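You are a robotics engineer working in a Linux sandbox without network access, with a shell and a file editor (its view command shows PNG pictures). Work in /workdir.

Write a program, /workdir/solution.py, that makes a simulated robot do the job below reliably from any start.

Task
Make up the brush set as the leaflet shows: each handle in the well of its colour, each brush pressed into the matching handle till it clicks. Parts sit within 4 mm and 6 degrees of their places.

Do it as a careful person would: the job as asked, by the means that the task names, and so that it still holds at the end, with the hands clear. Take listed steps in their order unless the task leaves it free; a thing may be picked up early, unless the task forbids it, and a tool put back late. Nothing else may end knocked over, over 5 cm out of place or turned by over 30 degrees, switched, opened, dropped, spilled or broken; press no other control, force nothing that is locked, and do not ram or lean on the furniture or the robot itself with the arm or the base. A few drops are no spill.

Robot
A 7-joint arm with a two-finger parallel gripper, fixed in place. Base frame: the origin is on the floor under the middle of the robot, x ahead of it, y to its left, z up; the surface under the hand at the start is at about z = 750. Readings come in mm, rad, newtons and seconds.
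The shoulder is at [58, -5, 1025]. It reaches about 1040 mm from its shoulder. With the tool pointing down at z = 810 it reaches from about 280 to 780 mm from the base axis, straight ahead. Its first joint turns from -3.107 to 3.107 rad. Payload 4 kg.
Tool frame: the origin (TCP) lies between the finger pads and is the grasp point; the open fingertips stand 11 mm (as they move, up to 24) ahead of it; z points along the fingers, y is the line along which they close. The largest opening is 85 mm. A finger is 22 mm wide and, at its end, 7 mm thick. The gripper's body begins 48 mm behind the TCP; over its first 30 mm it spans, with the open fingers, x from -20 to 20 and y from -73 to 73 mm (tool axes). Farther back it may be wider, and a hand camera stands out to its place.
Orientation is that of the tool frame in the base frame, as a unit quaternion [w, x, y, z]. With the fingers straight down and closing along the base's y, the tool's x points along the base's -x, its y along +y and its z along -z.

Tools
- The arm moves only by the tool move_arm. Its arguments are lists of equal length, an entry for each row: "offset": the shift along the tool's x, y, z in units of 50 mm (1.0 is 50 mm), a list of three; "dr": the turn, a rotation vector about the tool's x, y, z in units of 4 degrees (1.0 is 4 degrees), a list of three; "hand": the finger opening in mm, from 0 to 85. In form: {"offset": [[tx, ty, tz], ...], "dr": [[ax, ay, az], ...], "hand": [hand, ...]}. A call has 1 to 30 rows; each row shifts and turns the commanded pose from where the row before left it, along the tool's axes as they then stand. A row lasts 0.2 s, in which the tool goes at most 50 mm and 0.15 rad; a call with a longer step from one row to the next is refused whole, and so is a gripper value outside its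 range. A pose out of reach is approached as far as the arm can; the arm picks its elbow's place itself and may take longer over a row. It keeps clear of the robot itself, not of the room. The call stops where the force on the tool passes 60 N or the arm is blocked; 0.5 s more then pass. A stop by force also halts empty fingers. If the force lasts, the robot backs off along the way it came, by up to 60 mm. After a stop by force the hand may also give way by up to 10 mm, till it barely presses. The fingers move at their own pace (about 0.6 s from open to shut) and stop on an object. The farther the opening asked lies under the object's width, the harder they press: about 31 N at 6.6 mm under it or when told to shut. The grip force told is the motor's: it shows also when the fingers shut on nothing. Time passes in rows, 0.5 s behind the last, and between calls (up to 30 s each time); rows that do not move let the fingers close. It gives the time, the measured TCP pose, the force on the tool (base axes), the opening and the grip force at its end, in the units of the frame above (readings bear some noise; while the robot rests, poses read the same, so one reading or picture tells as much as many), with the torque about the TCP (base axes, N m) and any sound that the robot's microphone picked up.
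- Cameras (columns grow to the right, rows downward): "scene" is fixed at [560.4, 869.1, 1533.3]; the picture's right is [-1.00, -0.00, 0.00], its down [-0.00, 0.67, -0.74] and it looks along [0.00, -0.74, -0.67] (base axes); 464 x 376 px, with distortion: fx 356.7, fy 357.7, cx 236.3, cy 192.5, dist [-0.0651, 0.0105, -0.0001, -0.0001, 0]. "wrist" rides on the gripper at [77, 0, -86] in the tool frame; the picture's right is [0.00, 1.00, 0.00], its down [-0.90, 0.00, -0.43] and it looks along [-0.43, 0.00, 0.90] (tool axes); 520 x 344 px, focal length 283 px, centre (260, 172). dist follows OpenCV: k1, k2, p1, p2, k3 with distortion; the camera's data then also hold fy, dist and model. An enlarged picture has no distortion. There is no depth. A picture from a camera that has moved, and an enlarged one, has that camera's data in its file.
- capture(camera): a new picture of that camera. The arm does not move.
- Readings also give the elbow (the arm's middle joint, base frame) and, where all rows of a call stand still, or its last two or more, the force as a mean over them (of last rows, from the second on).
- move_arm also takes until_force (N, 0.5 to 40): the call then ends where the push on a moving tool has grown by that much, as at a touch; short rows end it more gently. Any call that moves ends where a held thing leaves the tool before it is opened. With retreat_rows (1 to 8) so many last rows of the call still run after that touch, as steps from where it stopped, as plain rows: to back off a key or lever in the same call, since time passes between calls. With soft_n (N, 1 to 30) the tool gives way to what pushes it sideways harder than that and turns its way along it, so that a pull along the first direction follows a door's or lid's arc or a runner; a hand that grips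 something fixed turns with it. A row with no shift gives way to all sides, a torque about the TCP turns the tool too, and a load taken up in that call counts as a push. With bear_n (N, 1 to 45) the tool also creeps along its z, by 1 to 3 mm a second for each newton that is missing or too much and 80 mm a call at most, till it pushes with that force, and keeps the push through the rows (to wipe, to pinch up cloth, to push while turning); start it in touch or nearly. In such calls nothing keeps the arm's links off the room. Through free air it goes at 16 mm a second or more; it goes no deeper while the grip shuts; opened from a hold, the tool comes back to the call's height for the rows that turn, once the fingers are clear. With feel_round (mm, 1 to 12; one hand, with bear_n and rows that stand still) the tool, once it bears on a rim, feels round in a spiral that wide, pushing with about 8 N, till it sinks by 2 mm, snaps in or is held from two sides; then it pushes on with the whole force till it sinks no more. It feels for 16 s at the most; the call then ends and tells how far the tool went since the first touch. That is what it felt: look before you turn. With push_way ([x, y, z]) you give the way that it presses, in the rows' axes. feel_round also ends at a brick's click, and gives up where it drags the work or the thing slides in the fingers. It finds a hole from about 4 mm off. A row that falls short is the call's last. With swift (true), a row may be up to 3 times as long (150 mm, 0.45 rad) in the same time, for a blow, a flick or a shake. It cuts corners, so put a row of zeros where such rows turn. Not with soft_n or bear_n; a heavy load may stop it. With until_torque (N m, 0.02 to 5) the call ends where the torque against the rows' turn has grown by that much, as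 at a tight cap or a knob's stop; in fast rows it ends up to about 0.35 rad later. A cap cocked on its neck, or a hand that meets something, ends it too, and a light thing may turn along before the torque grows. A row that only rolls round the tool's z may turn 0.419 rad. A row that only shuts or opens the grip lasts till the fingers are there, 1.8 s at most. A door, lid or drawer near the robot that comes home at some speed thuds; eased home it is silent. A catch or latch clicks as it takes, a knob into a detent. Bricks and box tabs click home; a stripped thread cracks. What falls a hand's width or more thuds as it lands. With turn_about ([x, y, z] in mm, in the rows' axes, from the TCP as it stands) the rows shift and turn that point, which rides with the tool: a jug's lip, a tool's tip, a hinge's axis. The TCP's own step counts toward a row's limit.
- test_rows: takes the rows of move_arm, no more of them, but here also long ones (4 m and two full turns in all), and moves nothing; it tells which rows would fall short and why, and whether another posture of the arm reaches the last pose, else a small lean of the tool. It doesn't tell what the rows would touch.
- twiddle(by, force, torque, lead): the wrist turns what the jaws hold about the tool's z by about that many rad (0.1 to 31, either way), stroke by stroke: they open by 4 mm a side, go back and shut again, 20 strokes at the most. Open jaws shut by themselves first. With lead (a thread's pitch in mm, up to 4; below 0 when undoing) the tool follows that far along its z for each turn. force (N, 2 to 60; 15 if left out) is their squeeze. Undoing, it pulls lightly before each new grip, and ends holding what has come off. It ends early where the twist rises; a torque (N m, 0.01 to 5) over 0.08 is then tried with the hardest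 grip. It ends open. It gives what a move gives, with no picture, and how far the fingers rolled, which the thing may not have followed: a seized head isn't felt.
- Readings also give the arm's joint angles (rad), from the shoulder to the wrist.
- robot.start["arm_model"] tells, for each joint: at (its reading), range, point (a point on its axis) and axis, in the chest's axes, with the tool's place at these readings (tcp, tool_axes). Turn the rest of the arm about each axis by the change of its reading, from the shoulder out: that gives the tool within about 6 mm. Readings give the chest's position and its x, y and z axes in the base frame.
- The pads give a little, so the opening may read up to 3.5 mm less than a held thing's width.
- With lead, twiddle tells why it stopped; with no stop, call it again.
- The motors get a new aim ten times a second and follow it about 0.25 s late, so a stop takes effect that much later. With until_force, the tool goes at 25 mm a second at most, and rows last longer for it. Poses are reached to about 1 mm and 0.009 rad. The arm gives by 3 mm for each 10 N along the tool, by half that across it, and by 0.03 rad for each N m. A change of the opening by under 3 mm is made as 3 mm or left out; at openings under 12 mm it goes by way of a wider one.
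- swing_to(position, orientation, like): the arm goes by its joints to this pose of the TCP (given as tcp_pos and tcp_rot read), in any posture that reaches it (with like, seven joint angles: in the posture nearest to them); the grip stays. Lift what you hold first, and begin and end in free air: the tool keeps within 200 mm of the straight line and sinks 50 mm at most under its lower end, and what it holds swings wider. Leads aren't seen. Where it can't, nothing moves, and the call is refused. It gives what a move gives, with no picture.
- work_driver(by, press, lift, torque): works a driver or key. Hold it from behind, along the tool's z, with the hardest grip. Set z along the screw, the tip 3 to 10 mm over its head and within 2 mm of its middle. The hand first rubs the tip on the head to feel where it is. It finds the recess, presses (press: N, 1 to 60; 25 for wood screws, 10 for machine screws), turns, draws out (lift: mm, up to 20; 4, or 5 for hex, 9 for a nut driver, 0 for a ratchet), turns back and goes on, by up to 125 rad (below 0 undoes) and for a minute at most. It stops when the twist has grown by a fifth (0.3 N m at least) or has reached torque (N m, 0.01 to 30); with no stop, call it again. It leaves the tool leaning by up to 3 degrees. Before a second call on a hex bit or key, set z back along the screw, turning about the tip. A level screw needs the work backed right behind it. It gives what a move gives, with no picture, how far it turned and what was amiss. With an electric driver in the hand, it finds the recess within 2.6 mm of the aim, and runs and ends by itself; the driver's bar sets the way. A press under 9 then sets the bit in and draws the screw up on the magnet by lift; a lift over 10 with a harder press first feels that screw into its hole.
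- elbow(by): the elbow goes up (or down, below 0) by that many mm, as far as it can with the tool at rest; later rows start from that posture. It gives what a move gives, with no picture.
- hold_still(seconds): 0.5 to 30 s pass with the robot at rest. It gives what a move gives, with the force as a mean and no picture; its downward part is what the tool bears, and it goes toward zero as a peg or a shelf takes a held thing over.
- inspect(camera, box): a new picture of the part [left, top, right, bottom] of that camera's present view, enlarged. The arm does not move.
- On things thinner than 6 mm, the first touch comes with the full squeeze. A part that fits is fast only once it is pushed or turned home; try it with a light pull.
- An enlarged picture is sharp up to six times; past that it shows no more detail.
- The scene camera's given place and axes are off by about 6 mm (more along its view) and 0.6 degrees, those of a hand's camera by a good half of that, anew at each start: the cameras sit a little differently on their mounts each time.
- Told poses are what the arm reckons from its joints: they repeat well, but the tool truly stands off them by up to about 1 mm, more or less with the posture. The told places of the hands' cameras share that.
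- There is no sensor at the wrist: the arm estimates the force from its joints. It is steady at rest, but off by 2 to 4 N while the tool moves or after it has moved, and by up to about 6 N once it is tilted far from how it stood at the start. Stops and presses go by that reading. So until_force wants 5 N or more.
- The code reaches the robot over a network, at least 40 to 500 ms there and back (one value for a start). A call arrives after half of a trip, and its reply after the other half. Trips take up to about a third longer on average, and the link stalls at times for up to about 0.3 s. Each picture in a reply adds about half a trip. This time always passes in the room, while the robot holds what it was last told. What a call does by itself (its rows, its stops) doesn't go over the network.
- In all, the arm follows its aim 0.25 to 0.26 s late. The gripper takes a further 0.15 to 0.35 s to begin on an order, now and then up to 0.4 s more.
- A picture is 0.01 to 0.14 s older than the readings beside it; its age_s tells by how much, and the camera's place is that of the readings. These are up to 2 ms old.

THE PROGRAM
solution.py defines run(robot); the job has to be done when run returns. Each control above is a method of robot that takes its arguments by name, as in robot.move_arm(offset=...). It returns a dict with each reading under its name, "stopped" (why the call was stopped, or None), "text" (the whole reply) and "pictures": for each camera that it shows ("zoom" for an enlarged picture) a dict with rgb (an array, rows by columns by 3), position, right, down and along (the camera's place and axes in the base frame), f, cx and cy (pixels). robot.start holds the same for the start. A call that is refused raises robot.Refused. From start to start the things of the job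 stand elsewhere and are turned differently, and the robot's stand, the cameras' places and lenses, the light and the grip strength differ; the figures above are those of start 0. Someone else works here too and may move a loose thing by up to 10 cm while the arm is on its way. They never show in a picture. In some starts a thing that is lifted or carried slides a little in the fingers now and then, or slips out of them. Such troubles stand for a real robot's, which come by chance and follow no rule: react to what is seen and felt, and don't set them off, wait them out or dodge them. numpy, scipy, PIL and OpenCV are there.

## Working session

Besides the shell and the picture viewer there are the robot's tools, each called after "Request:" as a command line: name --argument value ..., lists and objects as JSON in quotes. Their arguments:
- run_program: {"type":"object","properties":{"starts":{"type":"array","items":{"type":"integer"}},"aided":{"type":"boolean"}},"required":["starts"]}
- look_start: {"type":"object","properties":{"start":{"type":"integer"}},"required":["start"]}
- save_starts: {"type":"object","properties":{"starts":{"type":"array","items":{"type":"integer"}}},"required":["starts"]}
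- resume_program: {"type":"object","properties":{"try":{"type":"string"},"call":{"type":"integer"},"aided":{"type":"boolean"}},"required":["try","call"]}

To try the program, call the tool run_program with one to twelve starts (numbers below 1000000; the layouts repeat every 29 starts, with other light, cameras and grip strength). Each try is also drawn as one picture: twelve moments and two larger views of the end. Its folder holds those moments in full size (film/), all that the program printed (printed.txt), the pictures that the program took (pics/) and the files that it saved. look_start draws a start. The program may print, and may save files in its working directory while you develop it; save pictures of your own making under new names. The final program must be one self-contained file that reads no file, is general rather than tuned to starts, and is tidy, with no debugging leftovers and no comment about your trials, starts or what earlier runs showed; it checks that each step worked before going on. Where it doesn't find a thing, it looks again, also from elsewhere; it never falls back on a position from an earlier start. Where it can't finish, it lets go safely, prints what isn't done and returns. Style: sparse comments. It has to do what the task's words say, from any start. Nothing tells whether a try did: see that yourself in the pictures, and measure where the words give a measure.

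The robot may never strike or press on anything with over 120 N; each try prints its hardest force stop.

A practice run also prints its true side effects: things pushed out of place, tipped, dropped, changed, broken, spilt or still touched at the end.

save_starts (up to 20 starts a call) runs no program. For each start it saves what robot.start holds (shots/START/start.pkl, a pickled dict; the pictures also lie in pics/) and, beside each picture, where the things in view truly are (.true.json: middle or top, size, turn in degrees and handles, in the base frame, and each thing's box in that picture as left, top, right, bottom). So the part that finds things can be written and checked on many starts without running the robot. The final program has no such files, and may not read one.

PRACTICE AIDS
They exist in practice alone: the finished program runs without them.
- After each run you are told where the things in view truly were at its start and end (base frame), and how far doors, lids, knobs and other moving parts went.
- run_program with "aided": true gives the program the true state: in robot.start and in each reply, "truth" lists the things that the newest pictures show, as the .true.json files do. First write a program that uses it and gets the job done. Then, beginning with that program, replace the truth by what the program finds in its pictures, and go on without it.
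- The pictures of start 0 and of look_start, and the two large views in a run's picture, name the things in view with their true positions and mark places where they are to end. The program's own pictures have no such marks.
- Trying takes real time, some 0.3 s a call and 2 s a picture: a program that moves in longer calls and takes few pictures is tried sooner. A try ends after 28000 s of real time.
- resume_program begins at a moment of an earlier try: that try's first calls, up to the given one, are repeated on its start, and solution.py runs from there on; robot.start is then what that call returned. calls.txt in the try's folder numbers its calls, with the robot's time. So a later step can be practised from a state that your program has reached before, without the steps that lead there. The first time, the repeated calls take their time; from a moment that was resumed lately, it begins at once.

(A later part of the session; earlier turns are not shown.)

View /workdir/tmp/m0.png

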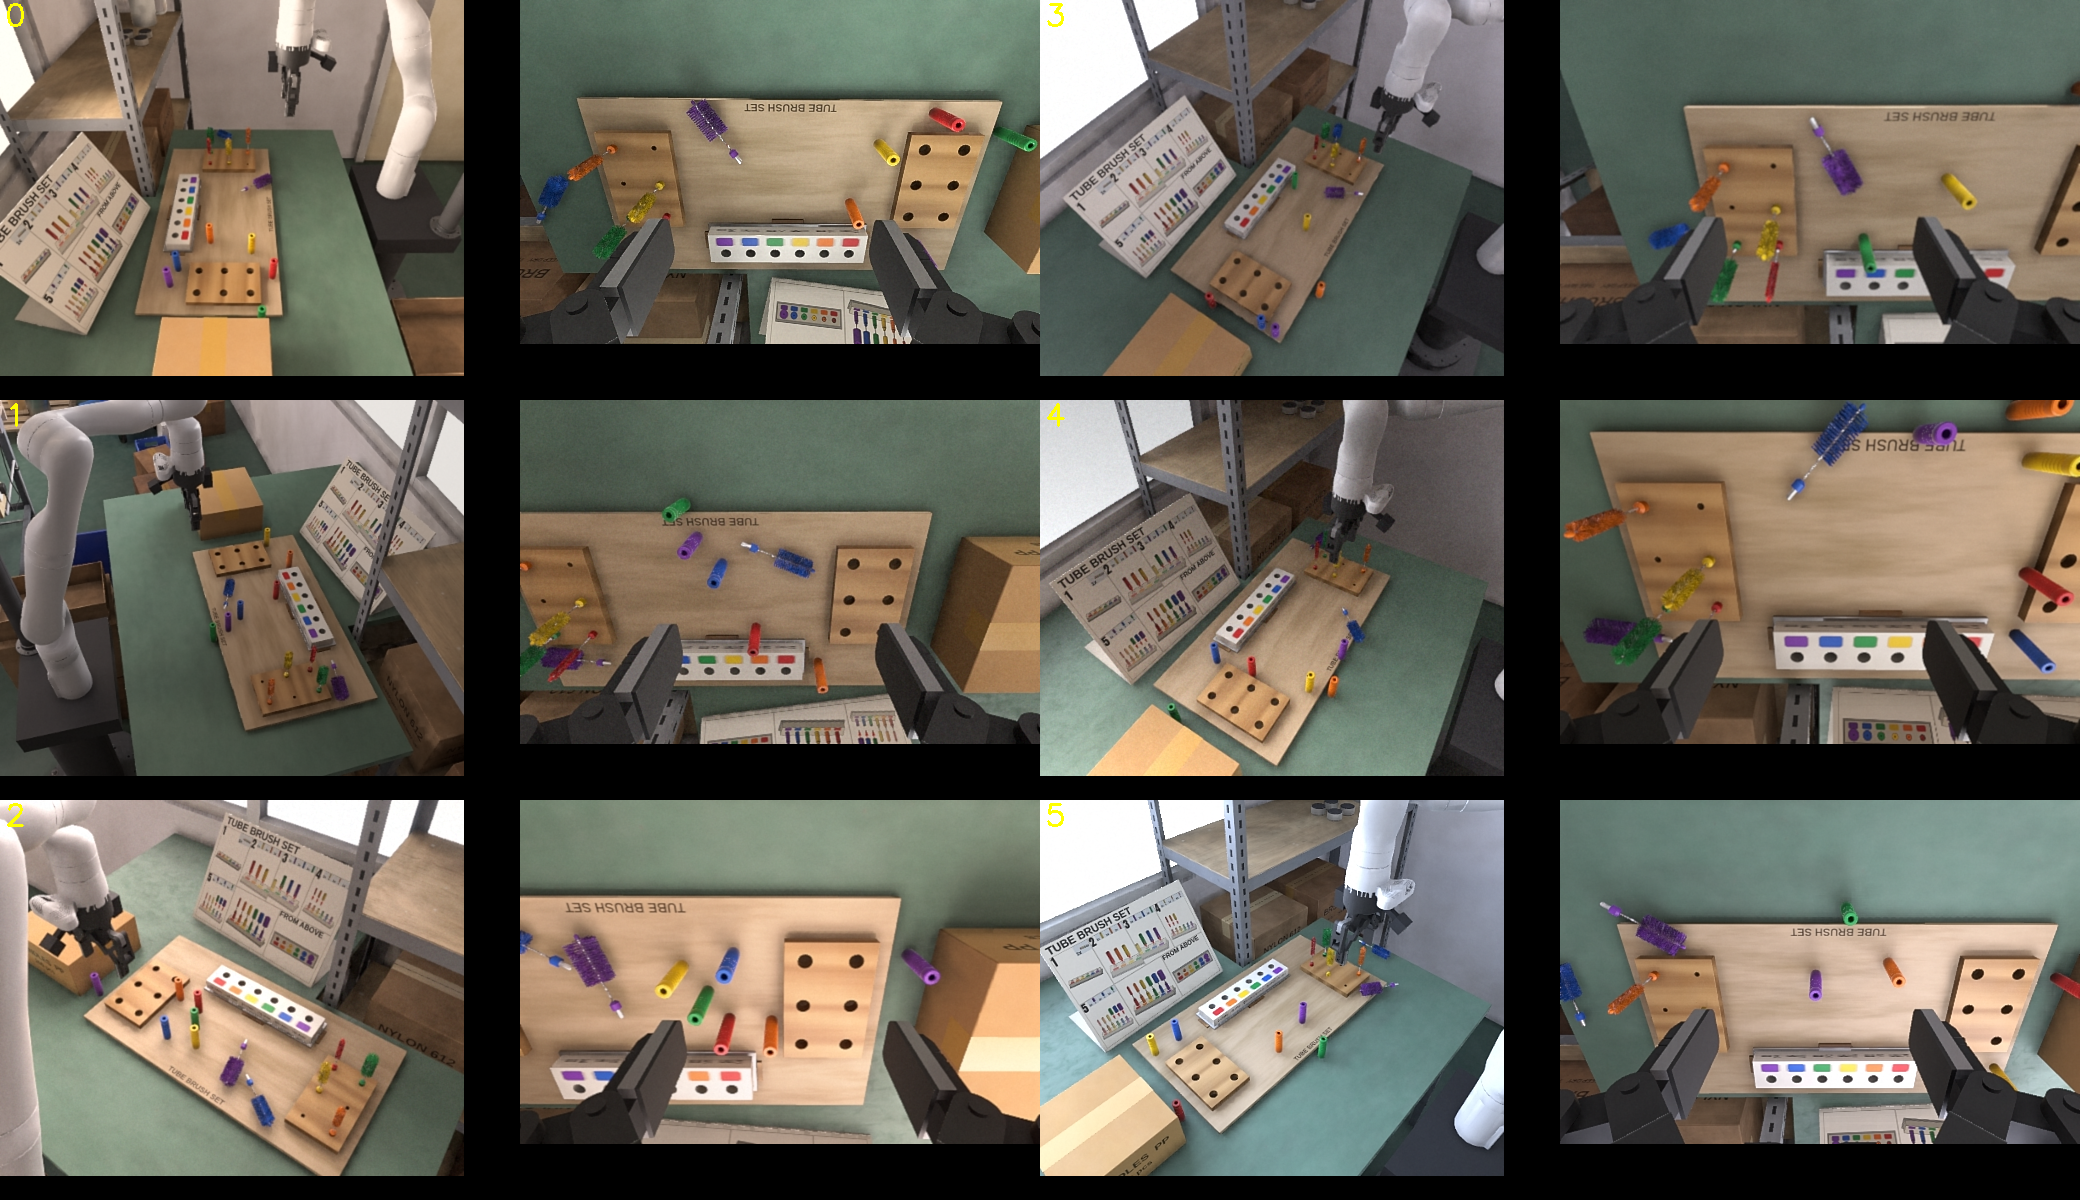

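View /workdir/tmp/m6.png

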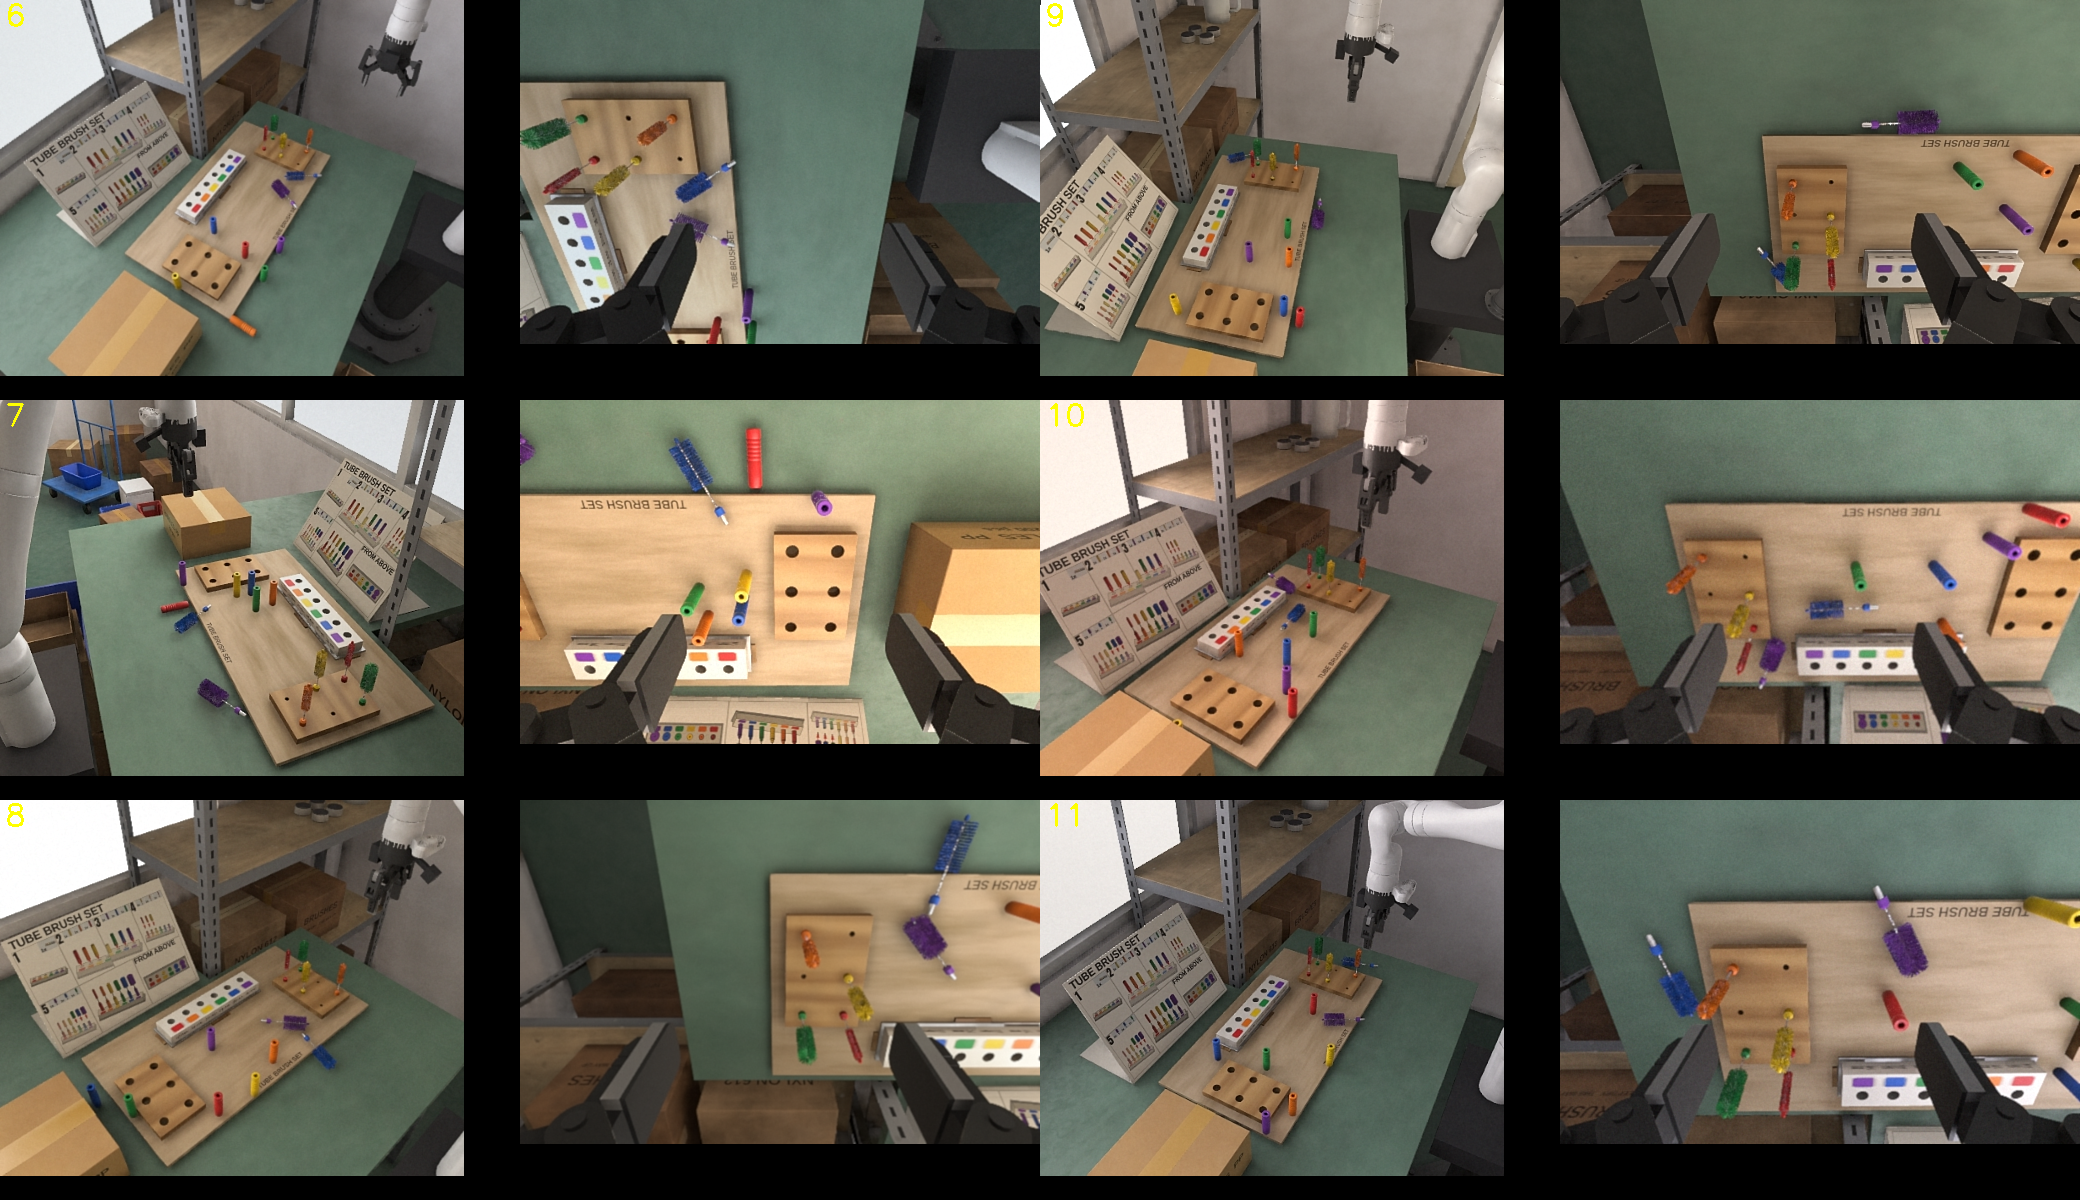

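View /workdir/tmp/m12.png

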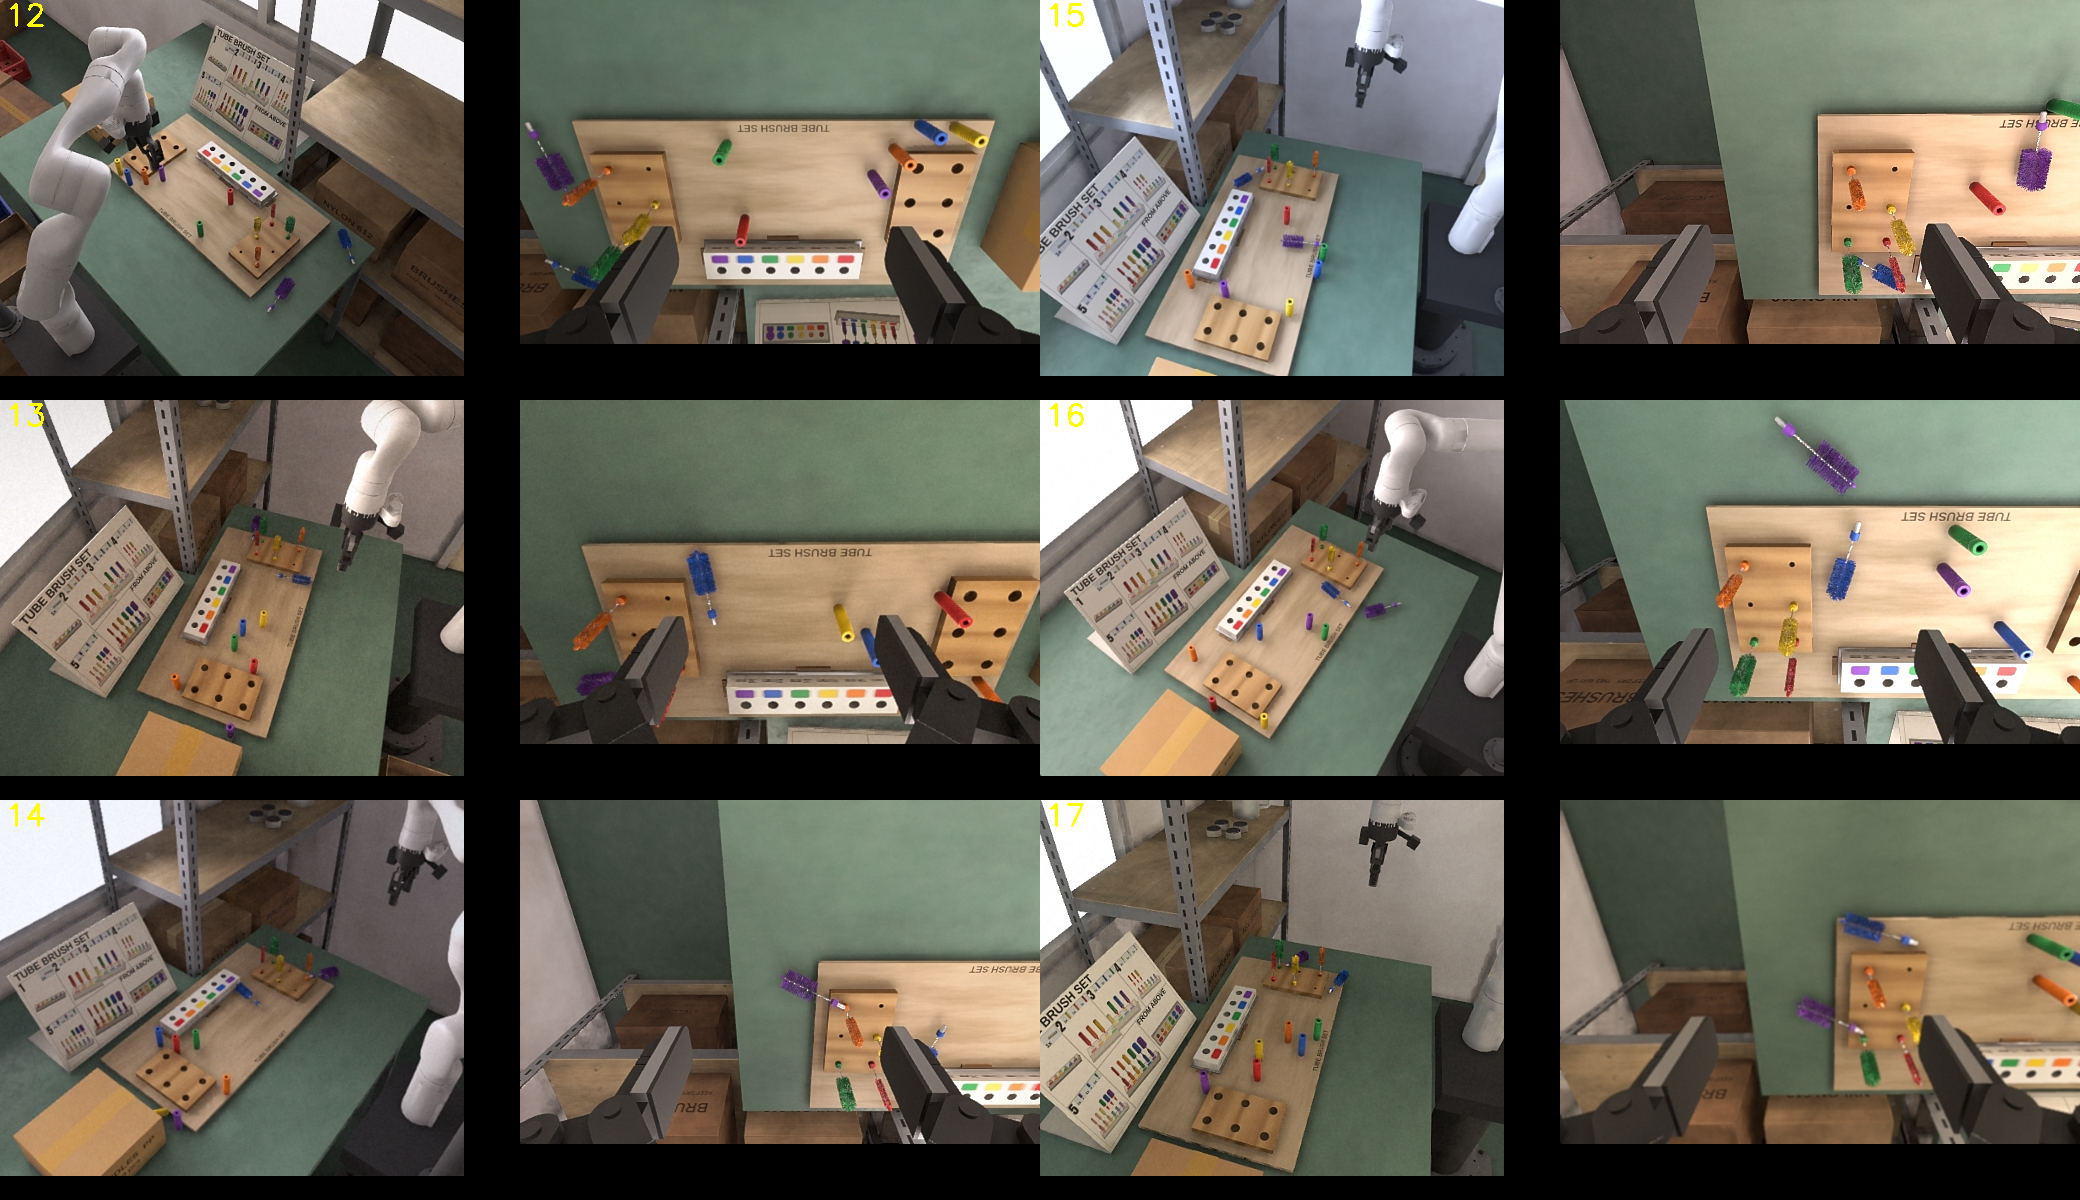

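View /workdir/tmp/m18.png

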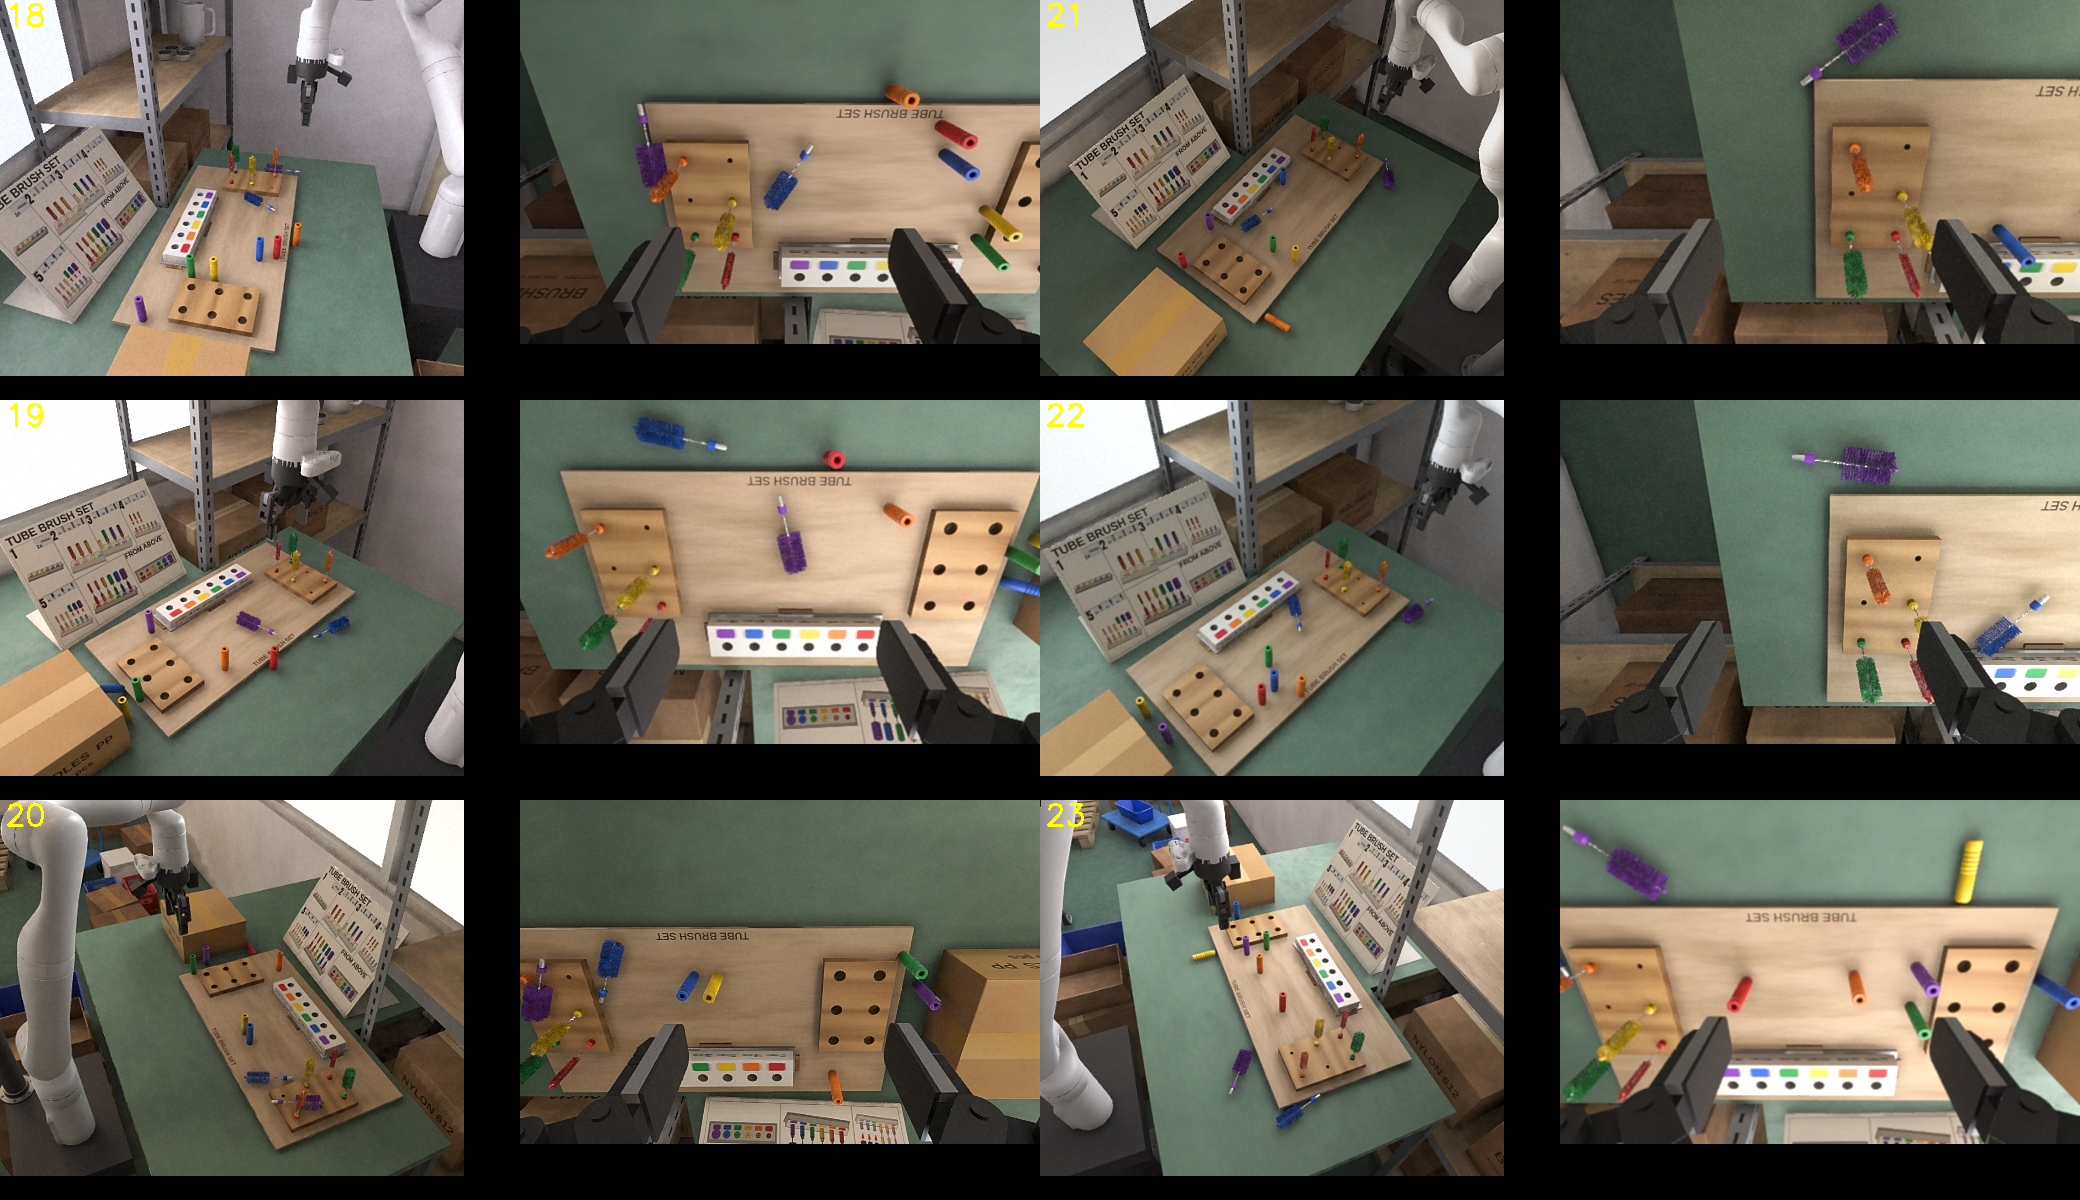

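View /workdir/tmp/m24.png

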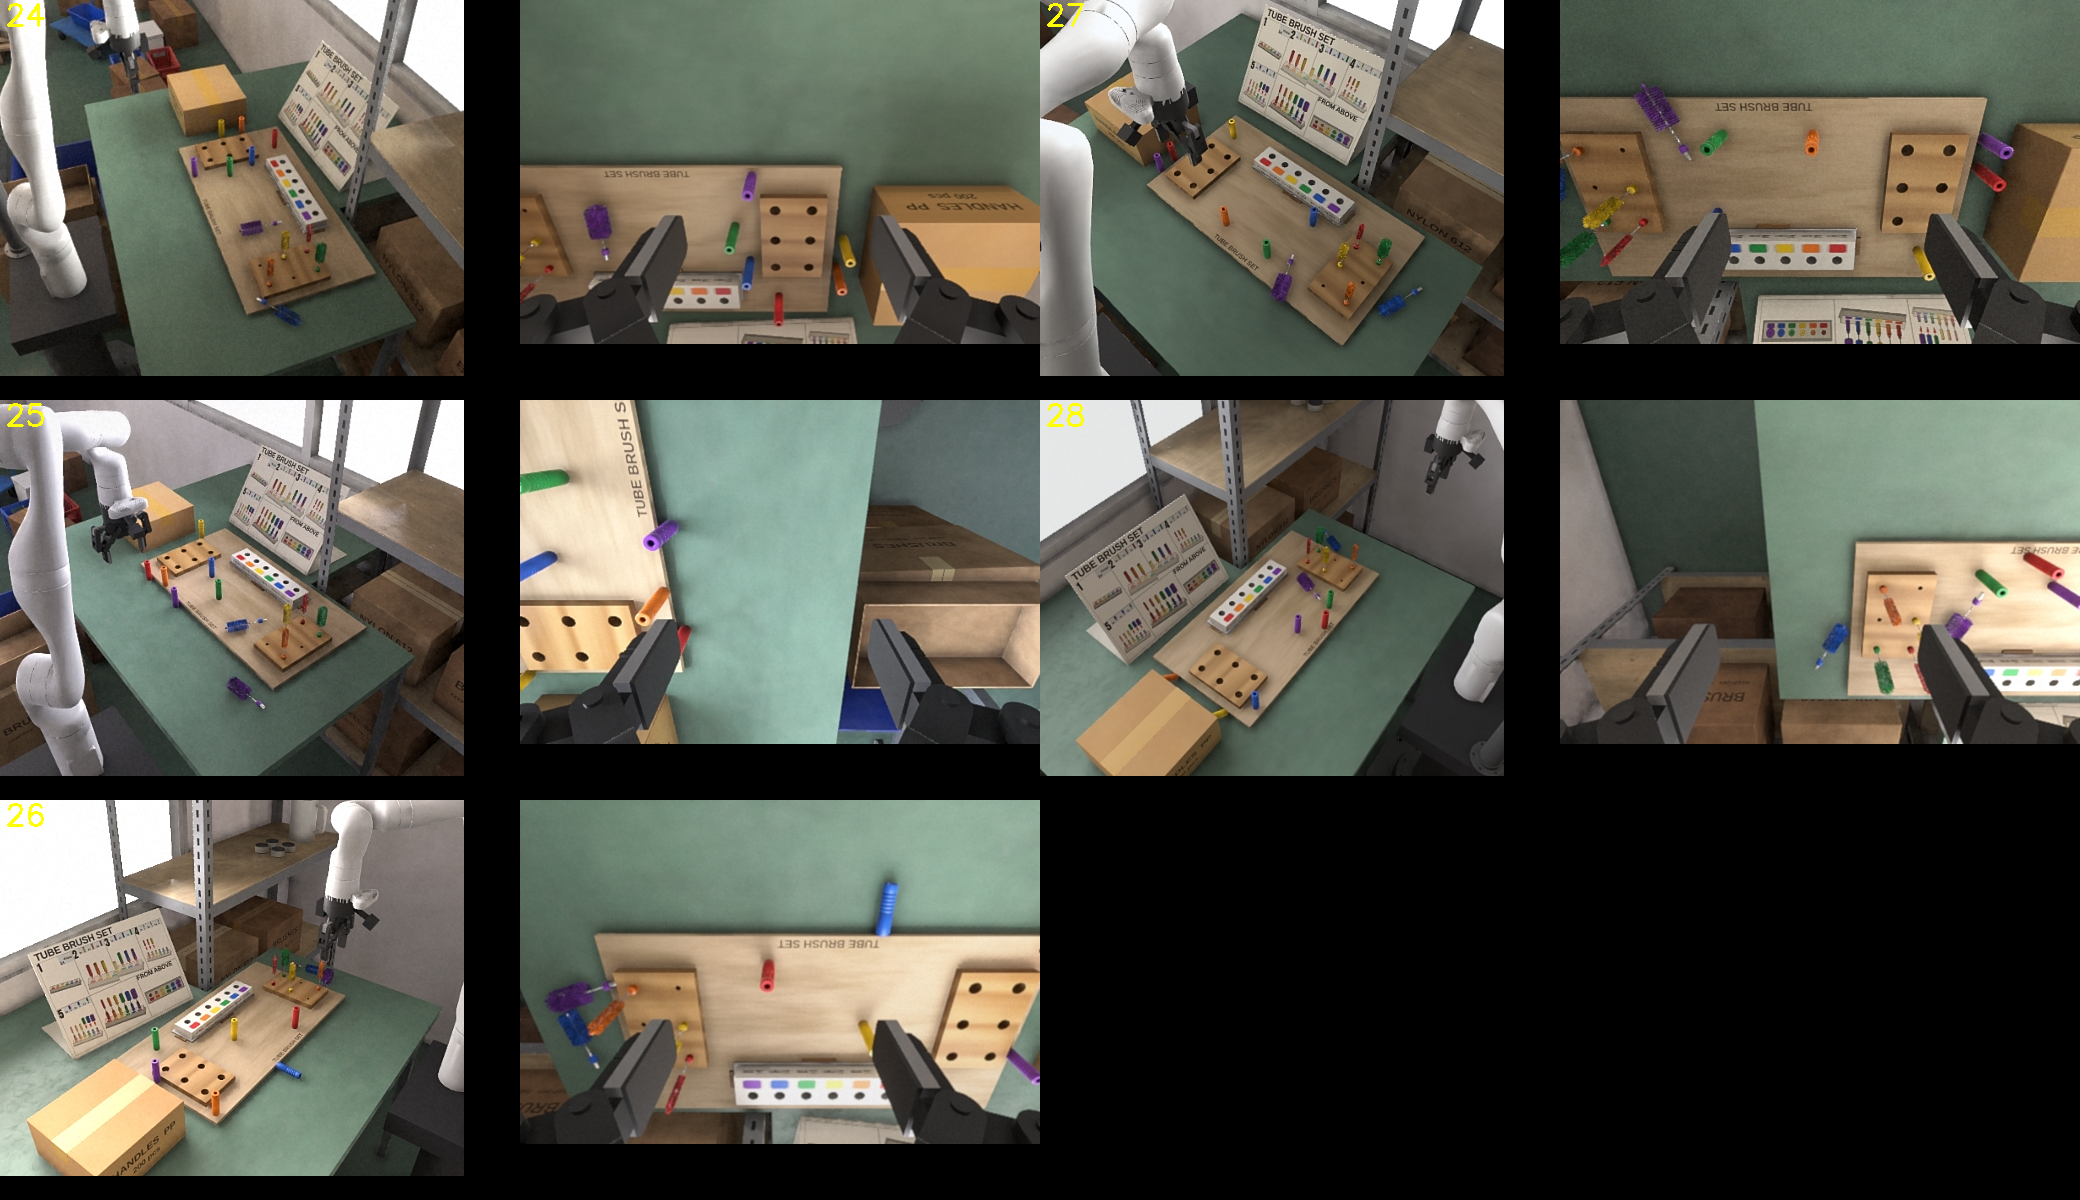

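```bash
cd /workdir; mkdir -p dev; cat > dev/base0.py <<'E'
import numpy as np, cv2, pickle, time
from scipy.spatial.transform import Rotation as Rot
def quat2R(q): return Rot.from_quat([q[1],q[2],q[3],q[0]]).as_matrix()
def R2quat(R):
    q=Rot.from_matrix(R).as_quat(); return [q[3],q[0],q[1],q[2]]
def rotv(v): return Rot.from_rotvec(v).as_matrix()
def rz(d): return rotv([0,0,np.radians(d)])
def ry(d): return rotv([0,np.radians(d),0])
def rx(d): return rotv([np.radians(d),0,0])
DOWN=np.array([[-1.,0,0],[0,1,0],[0,0,-1]])
class Arm:
    def __init__(s,robot):
        s.r=robot; s.hand=85; s.take(robot.start)
    def take(s,o):
        s.o=o
        if 'tcp_pos' in o:
            s.p=np.array(o['tcp_pos']); s.R=quat2R(o['tcp_rot'])
        return o
    def rows(s,p,R,step=40,rstep=0.12,p0=None,R0=None):
        p0=s.p if p0 is None else p0; R0=s.R if R0 is None else R0
        d=np.array(p,float)-p0; w=Rot.from_matrix(R0.T@R).as_rotvec()
        n=max(1,int(np.ceil(max(np.linalg.norm(d)/step,np.linalg.norm(w)/rstep))))
        off=[];dr=[]
        for i in range(n):
            Ri=R0@rotv(w*i/n)
            off.append((Ri.T@d/n/50).tolist()); dr.append((np.degrees(w)/n/4).tolist())
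        return off,dr
    def go(s,p,R=None,hand=None,step=40,rstep=0.12,**k):
        R=s.R if R is None else R
        if hand is not None: s.hand=hand
        off,dr=s.rows(p,R,step,rstep)
        for i in range(0,len(off),30):
            o=s.take(s.r.move_arm(offset=off[i:i+30],dr=dr[i:i+30],hand=[s.hand]*len(off[i:i+30]),**k))
        print('go',np.round(p,1),'->',s.p,'ang %.4f'%np.linalg.norm(Rot.from_matrix(s.R.T@R).as_rotvec()),'F',o['contact_force'],'op',o['opening'],o['finger_force'],o['stopped'],'t',o['t'],list(o.get('pictures',{})))
        return o
    def grip(s,h,n=1):
        s.hand=h
        o=s.take(s.r.move_arm(offset=[[0,0,0]]*n,dr=[[0,0,0]]*n,hand=[h]*n))
        print('grip',h,o['opening'],o['finger_force'],s.p,o['contact_force'],o['t'])
        return o
def save(name,pic):
    cv2.imwrite(name+'.png',pic['rgb'][...,::-1]); pickle.dump(pic,open(name+'.pkl','wb'))
def proj(pic,P):
    d=np.array(P,float)-pic['position']; z=d@pic['along']
    return np.stack([pic['cx']+pic['f']*(d@pic['right'])/z,pic['cy']+pic['f']*(d@pic['down'])/z],-1)
def zoom(robot,pic,P,half,cam='wrist'):
    u,v=proj(pic,P); H,W=pic['rgb'].shape[:2]
    hw=half;hh=half*H/W
    u=min(max(u,hw),W-hw); v=min(max(v,hh),H-hh)
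    o=robot.inspect(camera=cam,box=[int(u-hw),int(v-hh),int(u+hw),int(v+hh)])
    return o['pictures']['zoom']
E
cat > dev/e1.py <<'E'
def run(robot):
    a=Arm(robot)
    t0=time.time()
    o=a.go([600,130,1080],ry(-50)@DOWN); print(o['text']); print(o.keys())
    p=o['pictures']['wrist']; save('leaf',p)
    o=robot.inspect(camera='wrist',box=[130,80,390,260]); print(o['text'],o.keys()); z=o['pictures']['zoom']; print({k:(v.shape if k=='rgb' else v) for k,v in z.items()}); save('leafz',z)
    o=a.go([640,230,1050],ry(-50)@DOWN); save('leaf2',o['pictures']['wrist'])
    save('leaf2z',robot.inspect(camera='wrist',box=[0,0,520,344])['pictures']['zoom'])
    o=a.go([690,130,930],DOWN); p=o['pictures']['wrist']; save('stand',p)
    save('standz',zoom(robot,p,[740,130,794],130))
    o=a.go([690,130,930],DOWN); o=a.go([690,130,930],DOWN)
    o=a.go([510,16,880],DOWN); p=o['pictures']['wrist']; save('pur',p)
    save('purz',zoom(robot,p,[508,16,780],130))
    o=a.go([530,277,900],DOWN); p=o['pictures']['wrist']; save('yel',p)
    save('yelz',zoom(robot,p,[530,277,810],70))
    o=a.go([530,20,950],DOWN)
    o=a.go([600,20,880],rz(-90)@ry(-40)@DOWN); p=o['pictures']['wrist']; save('rack',p)
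    save('rackz',zoom(robot,p,[600,-100,830],150))
    o=a.go([500,100,1000],DOWN)
    o=robot.inspect(camera='scene',box=[130,110,330,330]); save('scz',o['pictures']['zoom']);z=o['pictures']['zoom']; print({k:(v.shape if k=='rgb' else v) for k,v in z.items()})
    o=robot.test_rows(offset=[[0,0,1]],dr=[[0,0,0]],hand=[85]); print(o)
    print(time.time()-t0)
E
cat dev/base0.py dev/e1.py > solution.py
```

```text
(no output)
```

Request:
run_program --starts '[0]' --aided true

```text
start 0: the program crashed; ended at 3 s after 1 calls; force stops 0; side effects: none; picture: runs/004_start0/film.png
truly, at the start (base frame, mm): red brush handle middle [478.0, 356.0, 797.0], turned -90.0 degrees; orange brush handle middle [643.0, 242.0, 797.0], turned 18.0 degrees; yellow brush handle middle [530.0, 277.0, 797.0], turned -58.0 degrees; green brush handle middle [511.0, 477.0, 785.0], turned -112.0 degrees; blue brush handle middle [721.0, 335.0, 797.0], turned -179.0 degrees; purple brush handle middle [736.0, 383.0, 797.0], turned -43.0 degrees; red tube brush middle [665.0, -88.0, 824.0], turned 0.0 degrees; orange tube brush middle [535.0, -152.0, 824.0], turned 0.0 degrees; yellow tube brush middle [600.0, -88.0, 824.0], turned 0.0 degrees; green tube brush middle [665.0, -152.0, 824.0], turned 0.0 degrees; blue tube brush middle [643.0, -303.0, 765.0], turned -127.0 degrees; purple tube brush middle [508.0, 16.0, 780.0], turned -51.0 degrees; brush set kit board middle [635.0, 130.0, 764.0], turned -90.0 degrees; white brush stand middle [730.0, 130.0, 778.0], turned -90.0 degrees
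truly, at the end (base frame, mm): red brush handle middle [478.0, 356.0, 797.0], turned -90.0 degrees; orange brush handle middle [643.0, 242.0, 797.0], turned 18.0 degrees; yellow brush handle middle [530.0, 277.0, 797.0], turned -58.0 degrees; green brush handle middle [511.0, 477.0, 785.0], turned -112.0 degrees; blue brush handle middle [721.0, 335.0, 797.0], turned -179.0 degrees; purple brush handle middle [736.0, 383.0, 797.0], turned -43.0 degrees; red tube brush middle [665.0, -88.0, 824.0], turned 0.0 degrees; orange tube brush middle [535.0, -152.0, 824.0], turned 0.0 degrees; yellow tube brush middle [600.0, -88.0, 824.0], turned 0.0 degrees; green tube brush middle [665.0, -152.0, 824.0], turned 0.0 degrees; blue tube brush middle [643.0, -303.0, 765.0], turned -127.0 degrees; purple tube brush middle [508.0, 16.0, 780.0], turned -51.0 degrees; brush set kit board middle [635.0, 130.0, 764.0], turned -90.0 degrees; white brush stand middle [730.0, 130.0, 778.0], turned -90.0 degrees
go [ 600  130 1080] -> [ 599.6  130.4 1080.6] ang 0.0064 F [-3.5, -1.9, 3.2] op 85.0 0.1 None t 2.4 []
t: 2.4
tcp_pos: [599.6, 130.4, 1080.6]
tcp_rot: [0.423, -0.003, 0.906, -0.001]
contact_force: [-3.5, -1.9, 3.2]
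torque: [0.17, -0.04, 0.55]
opening: 85.0
finger_force: 0.1
joint angles: [-0.18, 0.199, -0.681, 1.95, 1.208, 0.489, 1.751]
elbow: [137.1, -21.1, 1438.0]
joints allow a turn about the tool's z of: [4.887, -1.396]
chest position: [-0.0, -0.1, 1024.8]
chest axes: [[1.0, 0.0, 0.0], [0.0, 1.0, 0.0], [0.0, 0.0, 1.0]]
dict_keys(['stopped', 'text', 't', 'tcp_pos', 'tcp_rot', 'contact_force', 'torque', 'opening', 'finger_force', 'joint angles', 'elbow', "joints allow a turn about the tool's z of", 'chest position', 'chest axes', 'truth', 'pictures'])
Traceback (most recent call last):
  File "solution.py", line 56, in run
    p=o['pictures']['wrist']; save('leaf',p)
      ~~~~~~~~~~~~~^^^^^^^^^
KeyError: 'wrist'
```

```bash
cd /workdir; cat > dev/e1.py <<'E'
def run(robot):
    a=Arm(robot)
    t0=time.time()
    def cap(n):
        o=robot.capture(camera='wrist'); p=o['pictures']['wrist']; save(n,p); print('cap',o.get('t'),list(o.keys())); return p
    o=a.go([600,130,1080],ry(-50)@DOWN); cap('leaf')
    o=robot.inspect(camera='wrist',box=[130,80,390,260]); print(o['text'],o.keys()); z=o['pictures']['zoom']; print({k:(v.shape if k=='rgb' else v) for k,v in z.items()}); save('leafz',z)
    o=a.go([640,230,1050],ry(-50)@DOWN); cap('leaf2')
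    save('leaf2z',robot.inspect(camera='wrist',box=[0,0,520,344])['pictures']['zoom'])
    o=a.go([690,130,930],DOWN); p=cap('stand')
    save('standz',zoom(robot,p,[740,130,794],130))
    o=a.go([690,130,930],DOWN); o=a.go([690,130,930],DOWN)
    o=a.go([510,16,880],DOWN); p=cap('pur')
    save('purz',zoom(robot,p,[508,16,780],130))
    o=a.go([530,277,900],DOWN); p=cap('yel')
    save('yelz',zoom(robot,p,[530,277,810],70))
    o=a.go([530,20,950],DOWN)
    o=a.go([600,20,880],rz(-90)@ry(-40)@DOWN); p=cap('rack')
    save('rackz',zoom(robot,p,[600,-100,830],150))
    o=a.go([500,100,1000],DOWN)
    o=robot.inspect(camera='scene',box=[130,110,330,330]); save('scz',o['pictures']['zoom']);z=o['pictures']['zoom']; print({k:(v.shape if k=='rgb' else v) for k,v in z.items()})
    o=robot.test_rows(offset=[[0,0,1]],dr=[[0,0,0]],hand=[85]); print(o)
    print(time.time()-t0)
E
cat dev/base0.py dev/e1.py > solution.py
```

```text
(no output)
```

Request:
run_program --starts '[0]'

```text
start 0: the program ran to its end; ended at 29 s after 24 calls; force stops 0; side effects: none; picture: runs/005_start0/film.png
truly, at the start (base frame, mm): red brush handle middle [478.0, 356.0, 797.0], turned -90.0 degrees; orange brush handle middle [643.0, 242.0, 797.0], turned 18.0 degrees; yellow brush handle middle [530.0, 277.0, 797.0], turned -58.0 degrees; green brush handle middle [511.0, 477.0, 785.0], turned -112.0 degrees; blue brush handle middle [721.0, 335.0, 797.0], turned -179.0 degrees; purple brush handle middle [736.0, 383.0, 797.0], turned -43.0 degrees; red tube brush middle [665.0, -88.0, 824.0], turned 0.0 degrees; orange tube brush middle [535.0, -152.0, 824.0], turned 0.0 degrees; yellow tube brush middle [600.0, -88.0, 824.0], turned 0.0 degrees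; green tube brush middle [665.0, -152.0, 824.0], turned 0.0 degrees; blue tube brush middle [643.0, -303.0, 765.0], turned -127.0 degrees; purple tube brush middle [508.0, 16.0, 780.0], turned -51.0 degrees; brush set kit board middle [635.0, 130.0, 764.0], turned -90.0 degrees; white brush stand middle [730.0, 130.0, 778.0], turned -90.0 degrees
truly, at the end (base frame, mm): red brush handle middle [478.0, 356.0, 797.0], turned -90.0 degrees; orange brush handle middle [643.0, 242.0, 797.0], turned 18.0 degrees; yellow brush handle middle [530.0, 277.0, 797.0], turned -58.0 degrees; green brush handle middle [511.0, 477.0, 785.0], turned -112.0 degrees; blue brush handle middle [721.0, 335.0, 797.0], turned -179.0 degrees; purple brush handle middle [736.0, 383.0, 797.0], turned -43.0 degrees; red tube brush middle [665.0, -88.0, 824.0], turned 0.0 degrees; orange tube brush middle [535.0, -152.0, 824.0], turned 0.0 degrees; yellow tube brush middle [600.0, -88.0, 824.0], turned 0.0 degrees; green tube brush middle [665.0, -152.0, 824.0], turned 0.0 degrees; blue tube brush middle [643.0, -303.0, 765.0], turned -127.0 degrees; purple tube brush middle [508.0, 16.0, 780.0], turned -51.0 degrees; brush set kit board middle [635.0, 130.0, 764.0], turned -90.0 degrees; white brush stand middle [730.0, 130.0, 778.0], turned -90.0 degrees
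go [ 600  130 1080] -> [ 599.6  130.4 1080.6] ang 0.0064 F [-3.5, -1.9, 3.2] op 85.0 0.1 None t 2.4 []
cap None ['stopped', 'text', 'taken', 'pictures']
1.91 times; it has an f, cx and cy of its own dict_keys(['stopped', 'text', '1.91 times; it has an f, cx and cy of its own', 'pictures'])
{'position': array([ 484.4,  129.4, 1076.5]), 'right': array([-0.003 ,  1.    , -0.0029]), 'down': array([0.2518, 0.0036, 0.9678]), 'along': array([ 0.9678,  0.0022, -0.2518]), 'f': 540.9, 'cx': 260.0, 'cy': 175.8, 'age_s': 0.028, 'rgb': (344, 520, 3)}
go [ 640  230 1050] -> [ 641.2  230.3 1049.7] ang 0.0083 F [-2.1, 0.4, 4.9] op 85.0 0.1 None t 4.6 []
cap None ['stopped', 'text', 'taken', 'pictures']
go [690 130 930] -> [688.8 129.6 930.4] ang 0.0094 F [-1.5, 0.1, 2.3] op 85.0 0.1 None t 7.8 []
cap None ['stopped', 'text', 'taken', 'pictures']
go [690 130 930] -> [691.1 129.8 929.4] ang 0.0102 F [-2.7, -0.1, 1.9] op 85.0 0.1 None t 9.5 []
go [690 130 930] -> [689.8 130.5 929.8] ang 0.0066 F [-2.2, 0.6, 2.1] op 85.0 0.0 None t 10.4 []
go [510  16 880] -> [510.6  15.7 880.4] ang 0.0057 F [-0.6, 0.4, 3.5] op 85.0 0.1 None t 13.1 []
cap None ['stopped', 'text', 'taken', 'pictures']
go [530 277 900] -> [529.3 275.9 900.6] ang 0.0060 F [-2.3, 0.1, 0.9] op 85.0 0.1 None t 16.7 []
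cap None ['stopped', 'text', 'taken', 'pictures']
go [530  20 950] -> [529.6  21.2 950.5] ang 0.0066 F [-2.3, -0.7, 2.1] op 85.0 0.1 None t 20.4 []
go [600  20 880] -> [600.2  20.3 879.9] ang 0.0076 F [-3.8, -2.5, 0.2] op 85.0 0.2 None t 24.1 []
cap None ['stopped', 'text', 'taken', 'pictures']
go [ 500  100 1000] -> [ 500.3   99.1 1000.5] ang 0.0060 F [-0.9, 1.1, 2.3] op 85.0 0.2 None t 28.5 []
{'position': array([ 560.4,  869.1, 1533.3]), 'right': array([-1.e+00, -3.e-04,  0.e+00]), 'down': array([-2.000e-04,  6.710e-01, -7.415e-01]), 'along': array([ 2.000e-04, -7.415e-01, -6.710e-01]), 'f': 610.0, 'cx': 242.9, 'cy': 141.9, 'age_s': 0.038, 'rgb': (380, 464, 3)}
{'stopped': None, 'text': 'every row is in reach', 'every row is in reach': '', 'pictures': {}}
23.938550233840942
```

```bash
cd /workdir; ls runs/005_start0 runs/005_start0/*/ | head -80; cat runs/005_start0/calls.txt | cut -c1-200 | head; cat > tmp/tile.py <<'E'
import sys,cv2,numpy as np
out=sys.argv[1]; nc=int(sys.argv[2]); sc=float(sys.argv[3])
ims=[cv2.imread(f) for f in sys.argv[4:]]
ims=[cv2.resize(i,None,fx=sc,fy=sc,interpolation=cv2.INTER_CUBIC if sc>1 else cv2.INTER_AREA) for i in ims]
H=max(i.shape[0] for i in ims);W=max(i.shape[1] for i in ims)
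nr=-(-len(ims)//nc); m=np.zeros((nr*H,nc*W,3),np.uint8)
for k,i in enumerate(ims):
    m[k//nc*H:k//nc*H+i.shape[0],k%nc*W:k%nc*W+i.shape[1]]=i
    cv2.putText(m,sys.argv[4+k].split('/')[-1][:-4],(k%nc*W+3,k//nc*H+14),0,0.5,(0,255,255),1)
cv2.imwrite(out,m)
E
cd runs/005_start0; python3 ../../tmp/tile.py ../../tmp/a.png 3 1.25 leaf.png leafz.png leaf2z.png stand.png standz.png pur.png purz.png yel.png yelz.png rack.png rackz.png scz.png
```

```text
runs/005_start0:
calls.txt
film
film.png
leaf.pkl
leaf.png
leaf2.pkl
leaf2.png
leaf2z.pkl
leaf2z.png
leafz.pkl
leafz.png
pics
printed.txt
pur.pkl
pur.png
purz.pkl
purz.png
rack.pkl
rack.png
rackz.pkl
rackz.png
scz.pkl
scz.png
solution.py
stand.pkl
stand.png
standz.pkl
standz.png
yel.pkl
yel.png
yelz.pkl
yelz.png

runs/005_start0/film/:
00_0s.png
01_0s.png
02_5s.png
03_5s.png
04_10s.png
05_10s.png
06_17s.png
07_17s.png
08_24s.png
09_24s.png
10_29s.png
11_29s.png

runs/005_start0/pics/:
000_scene.json
000_scene.png
000_wrist.json
000_wrist.png
002_wrist.json
002_wrist.png
003_zoom.json
003_zoom.png
005_wrist.json
005_wrist.png
006_zoom.json
006_zoom.png
009_wrist.json
009_wrist.png
010_zoom.json
010_zoom.png
015_wrist.json
015_wrist.png
016_zoom.json
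016_zoom.png
019_wrist.json
019_wrist.png
020_zoom.json
020_zoom.png
024_wrist.json
024_wrist.png
025_zoom.json
025_zoom.png
027_zoom.json
027_zoom.png
1 2.4 s move_arm
2 2.6 s capture
3 2.9 s inspect
4 4.6 s move_arm
5 4.9 s capture
6 5.2 s inspect
7 7.8 s move_arm
8 8.1 s capture
9 8.4 s inspect
10 9.5 s move_arm
```

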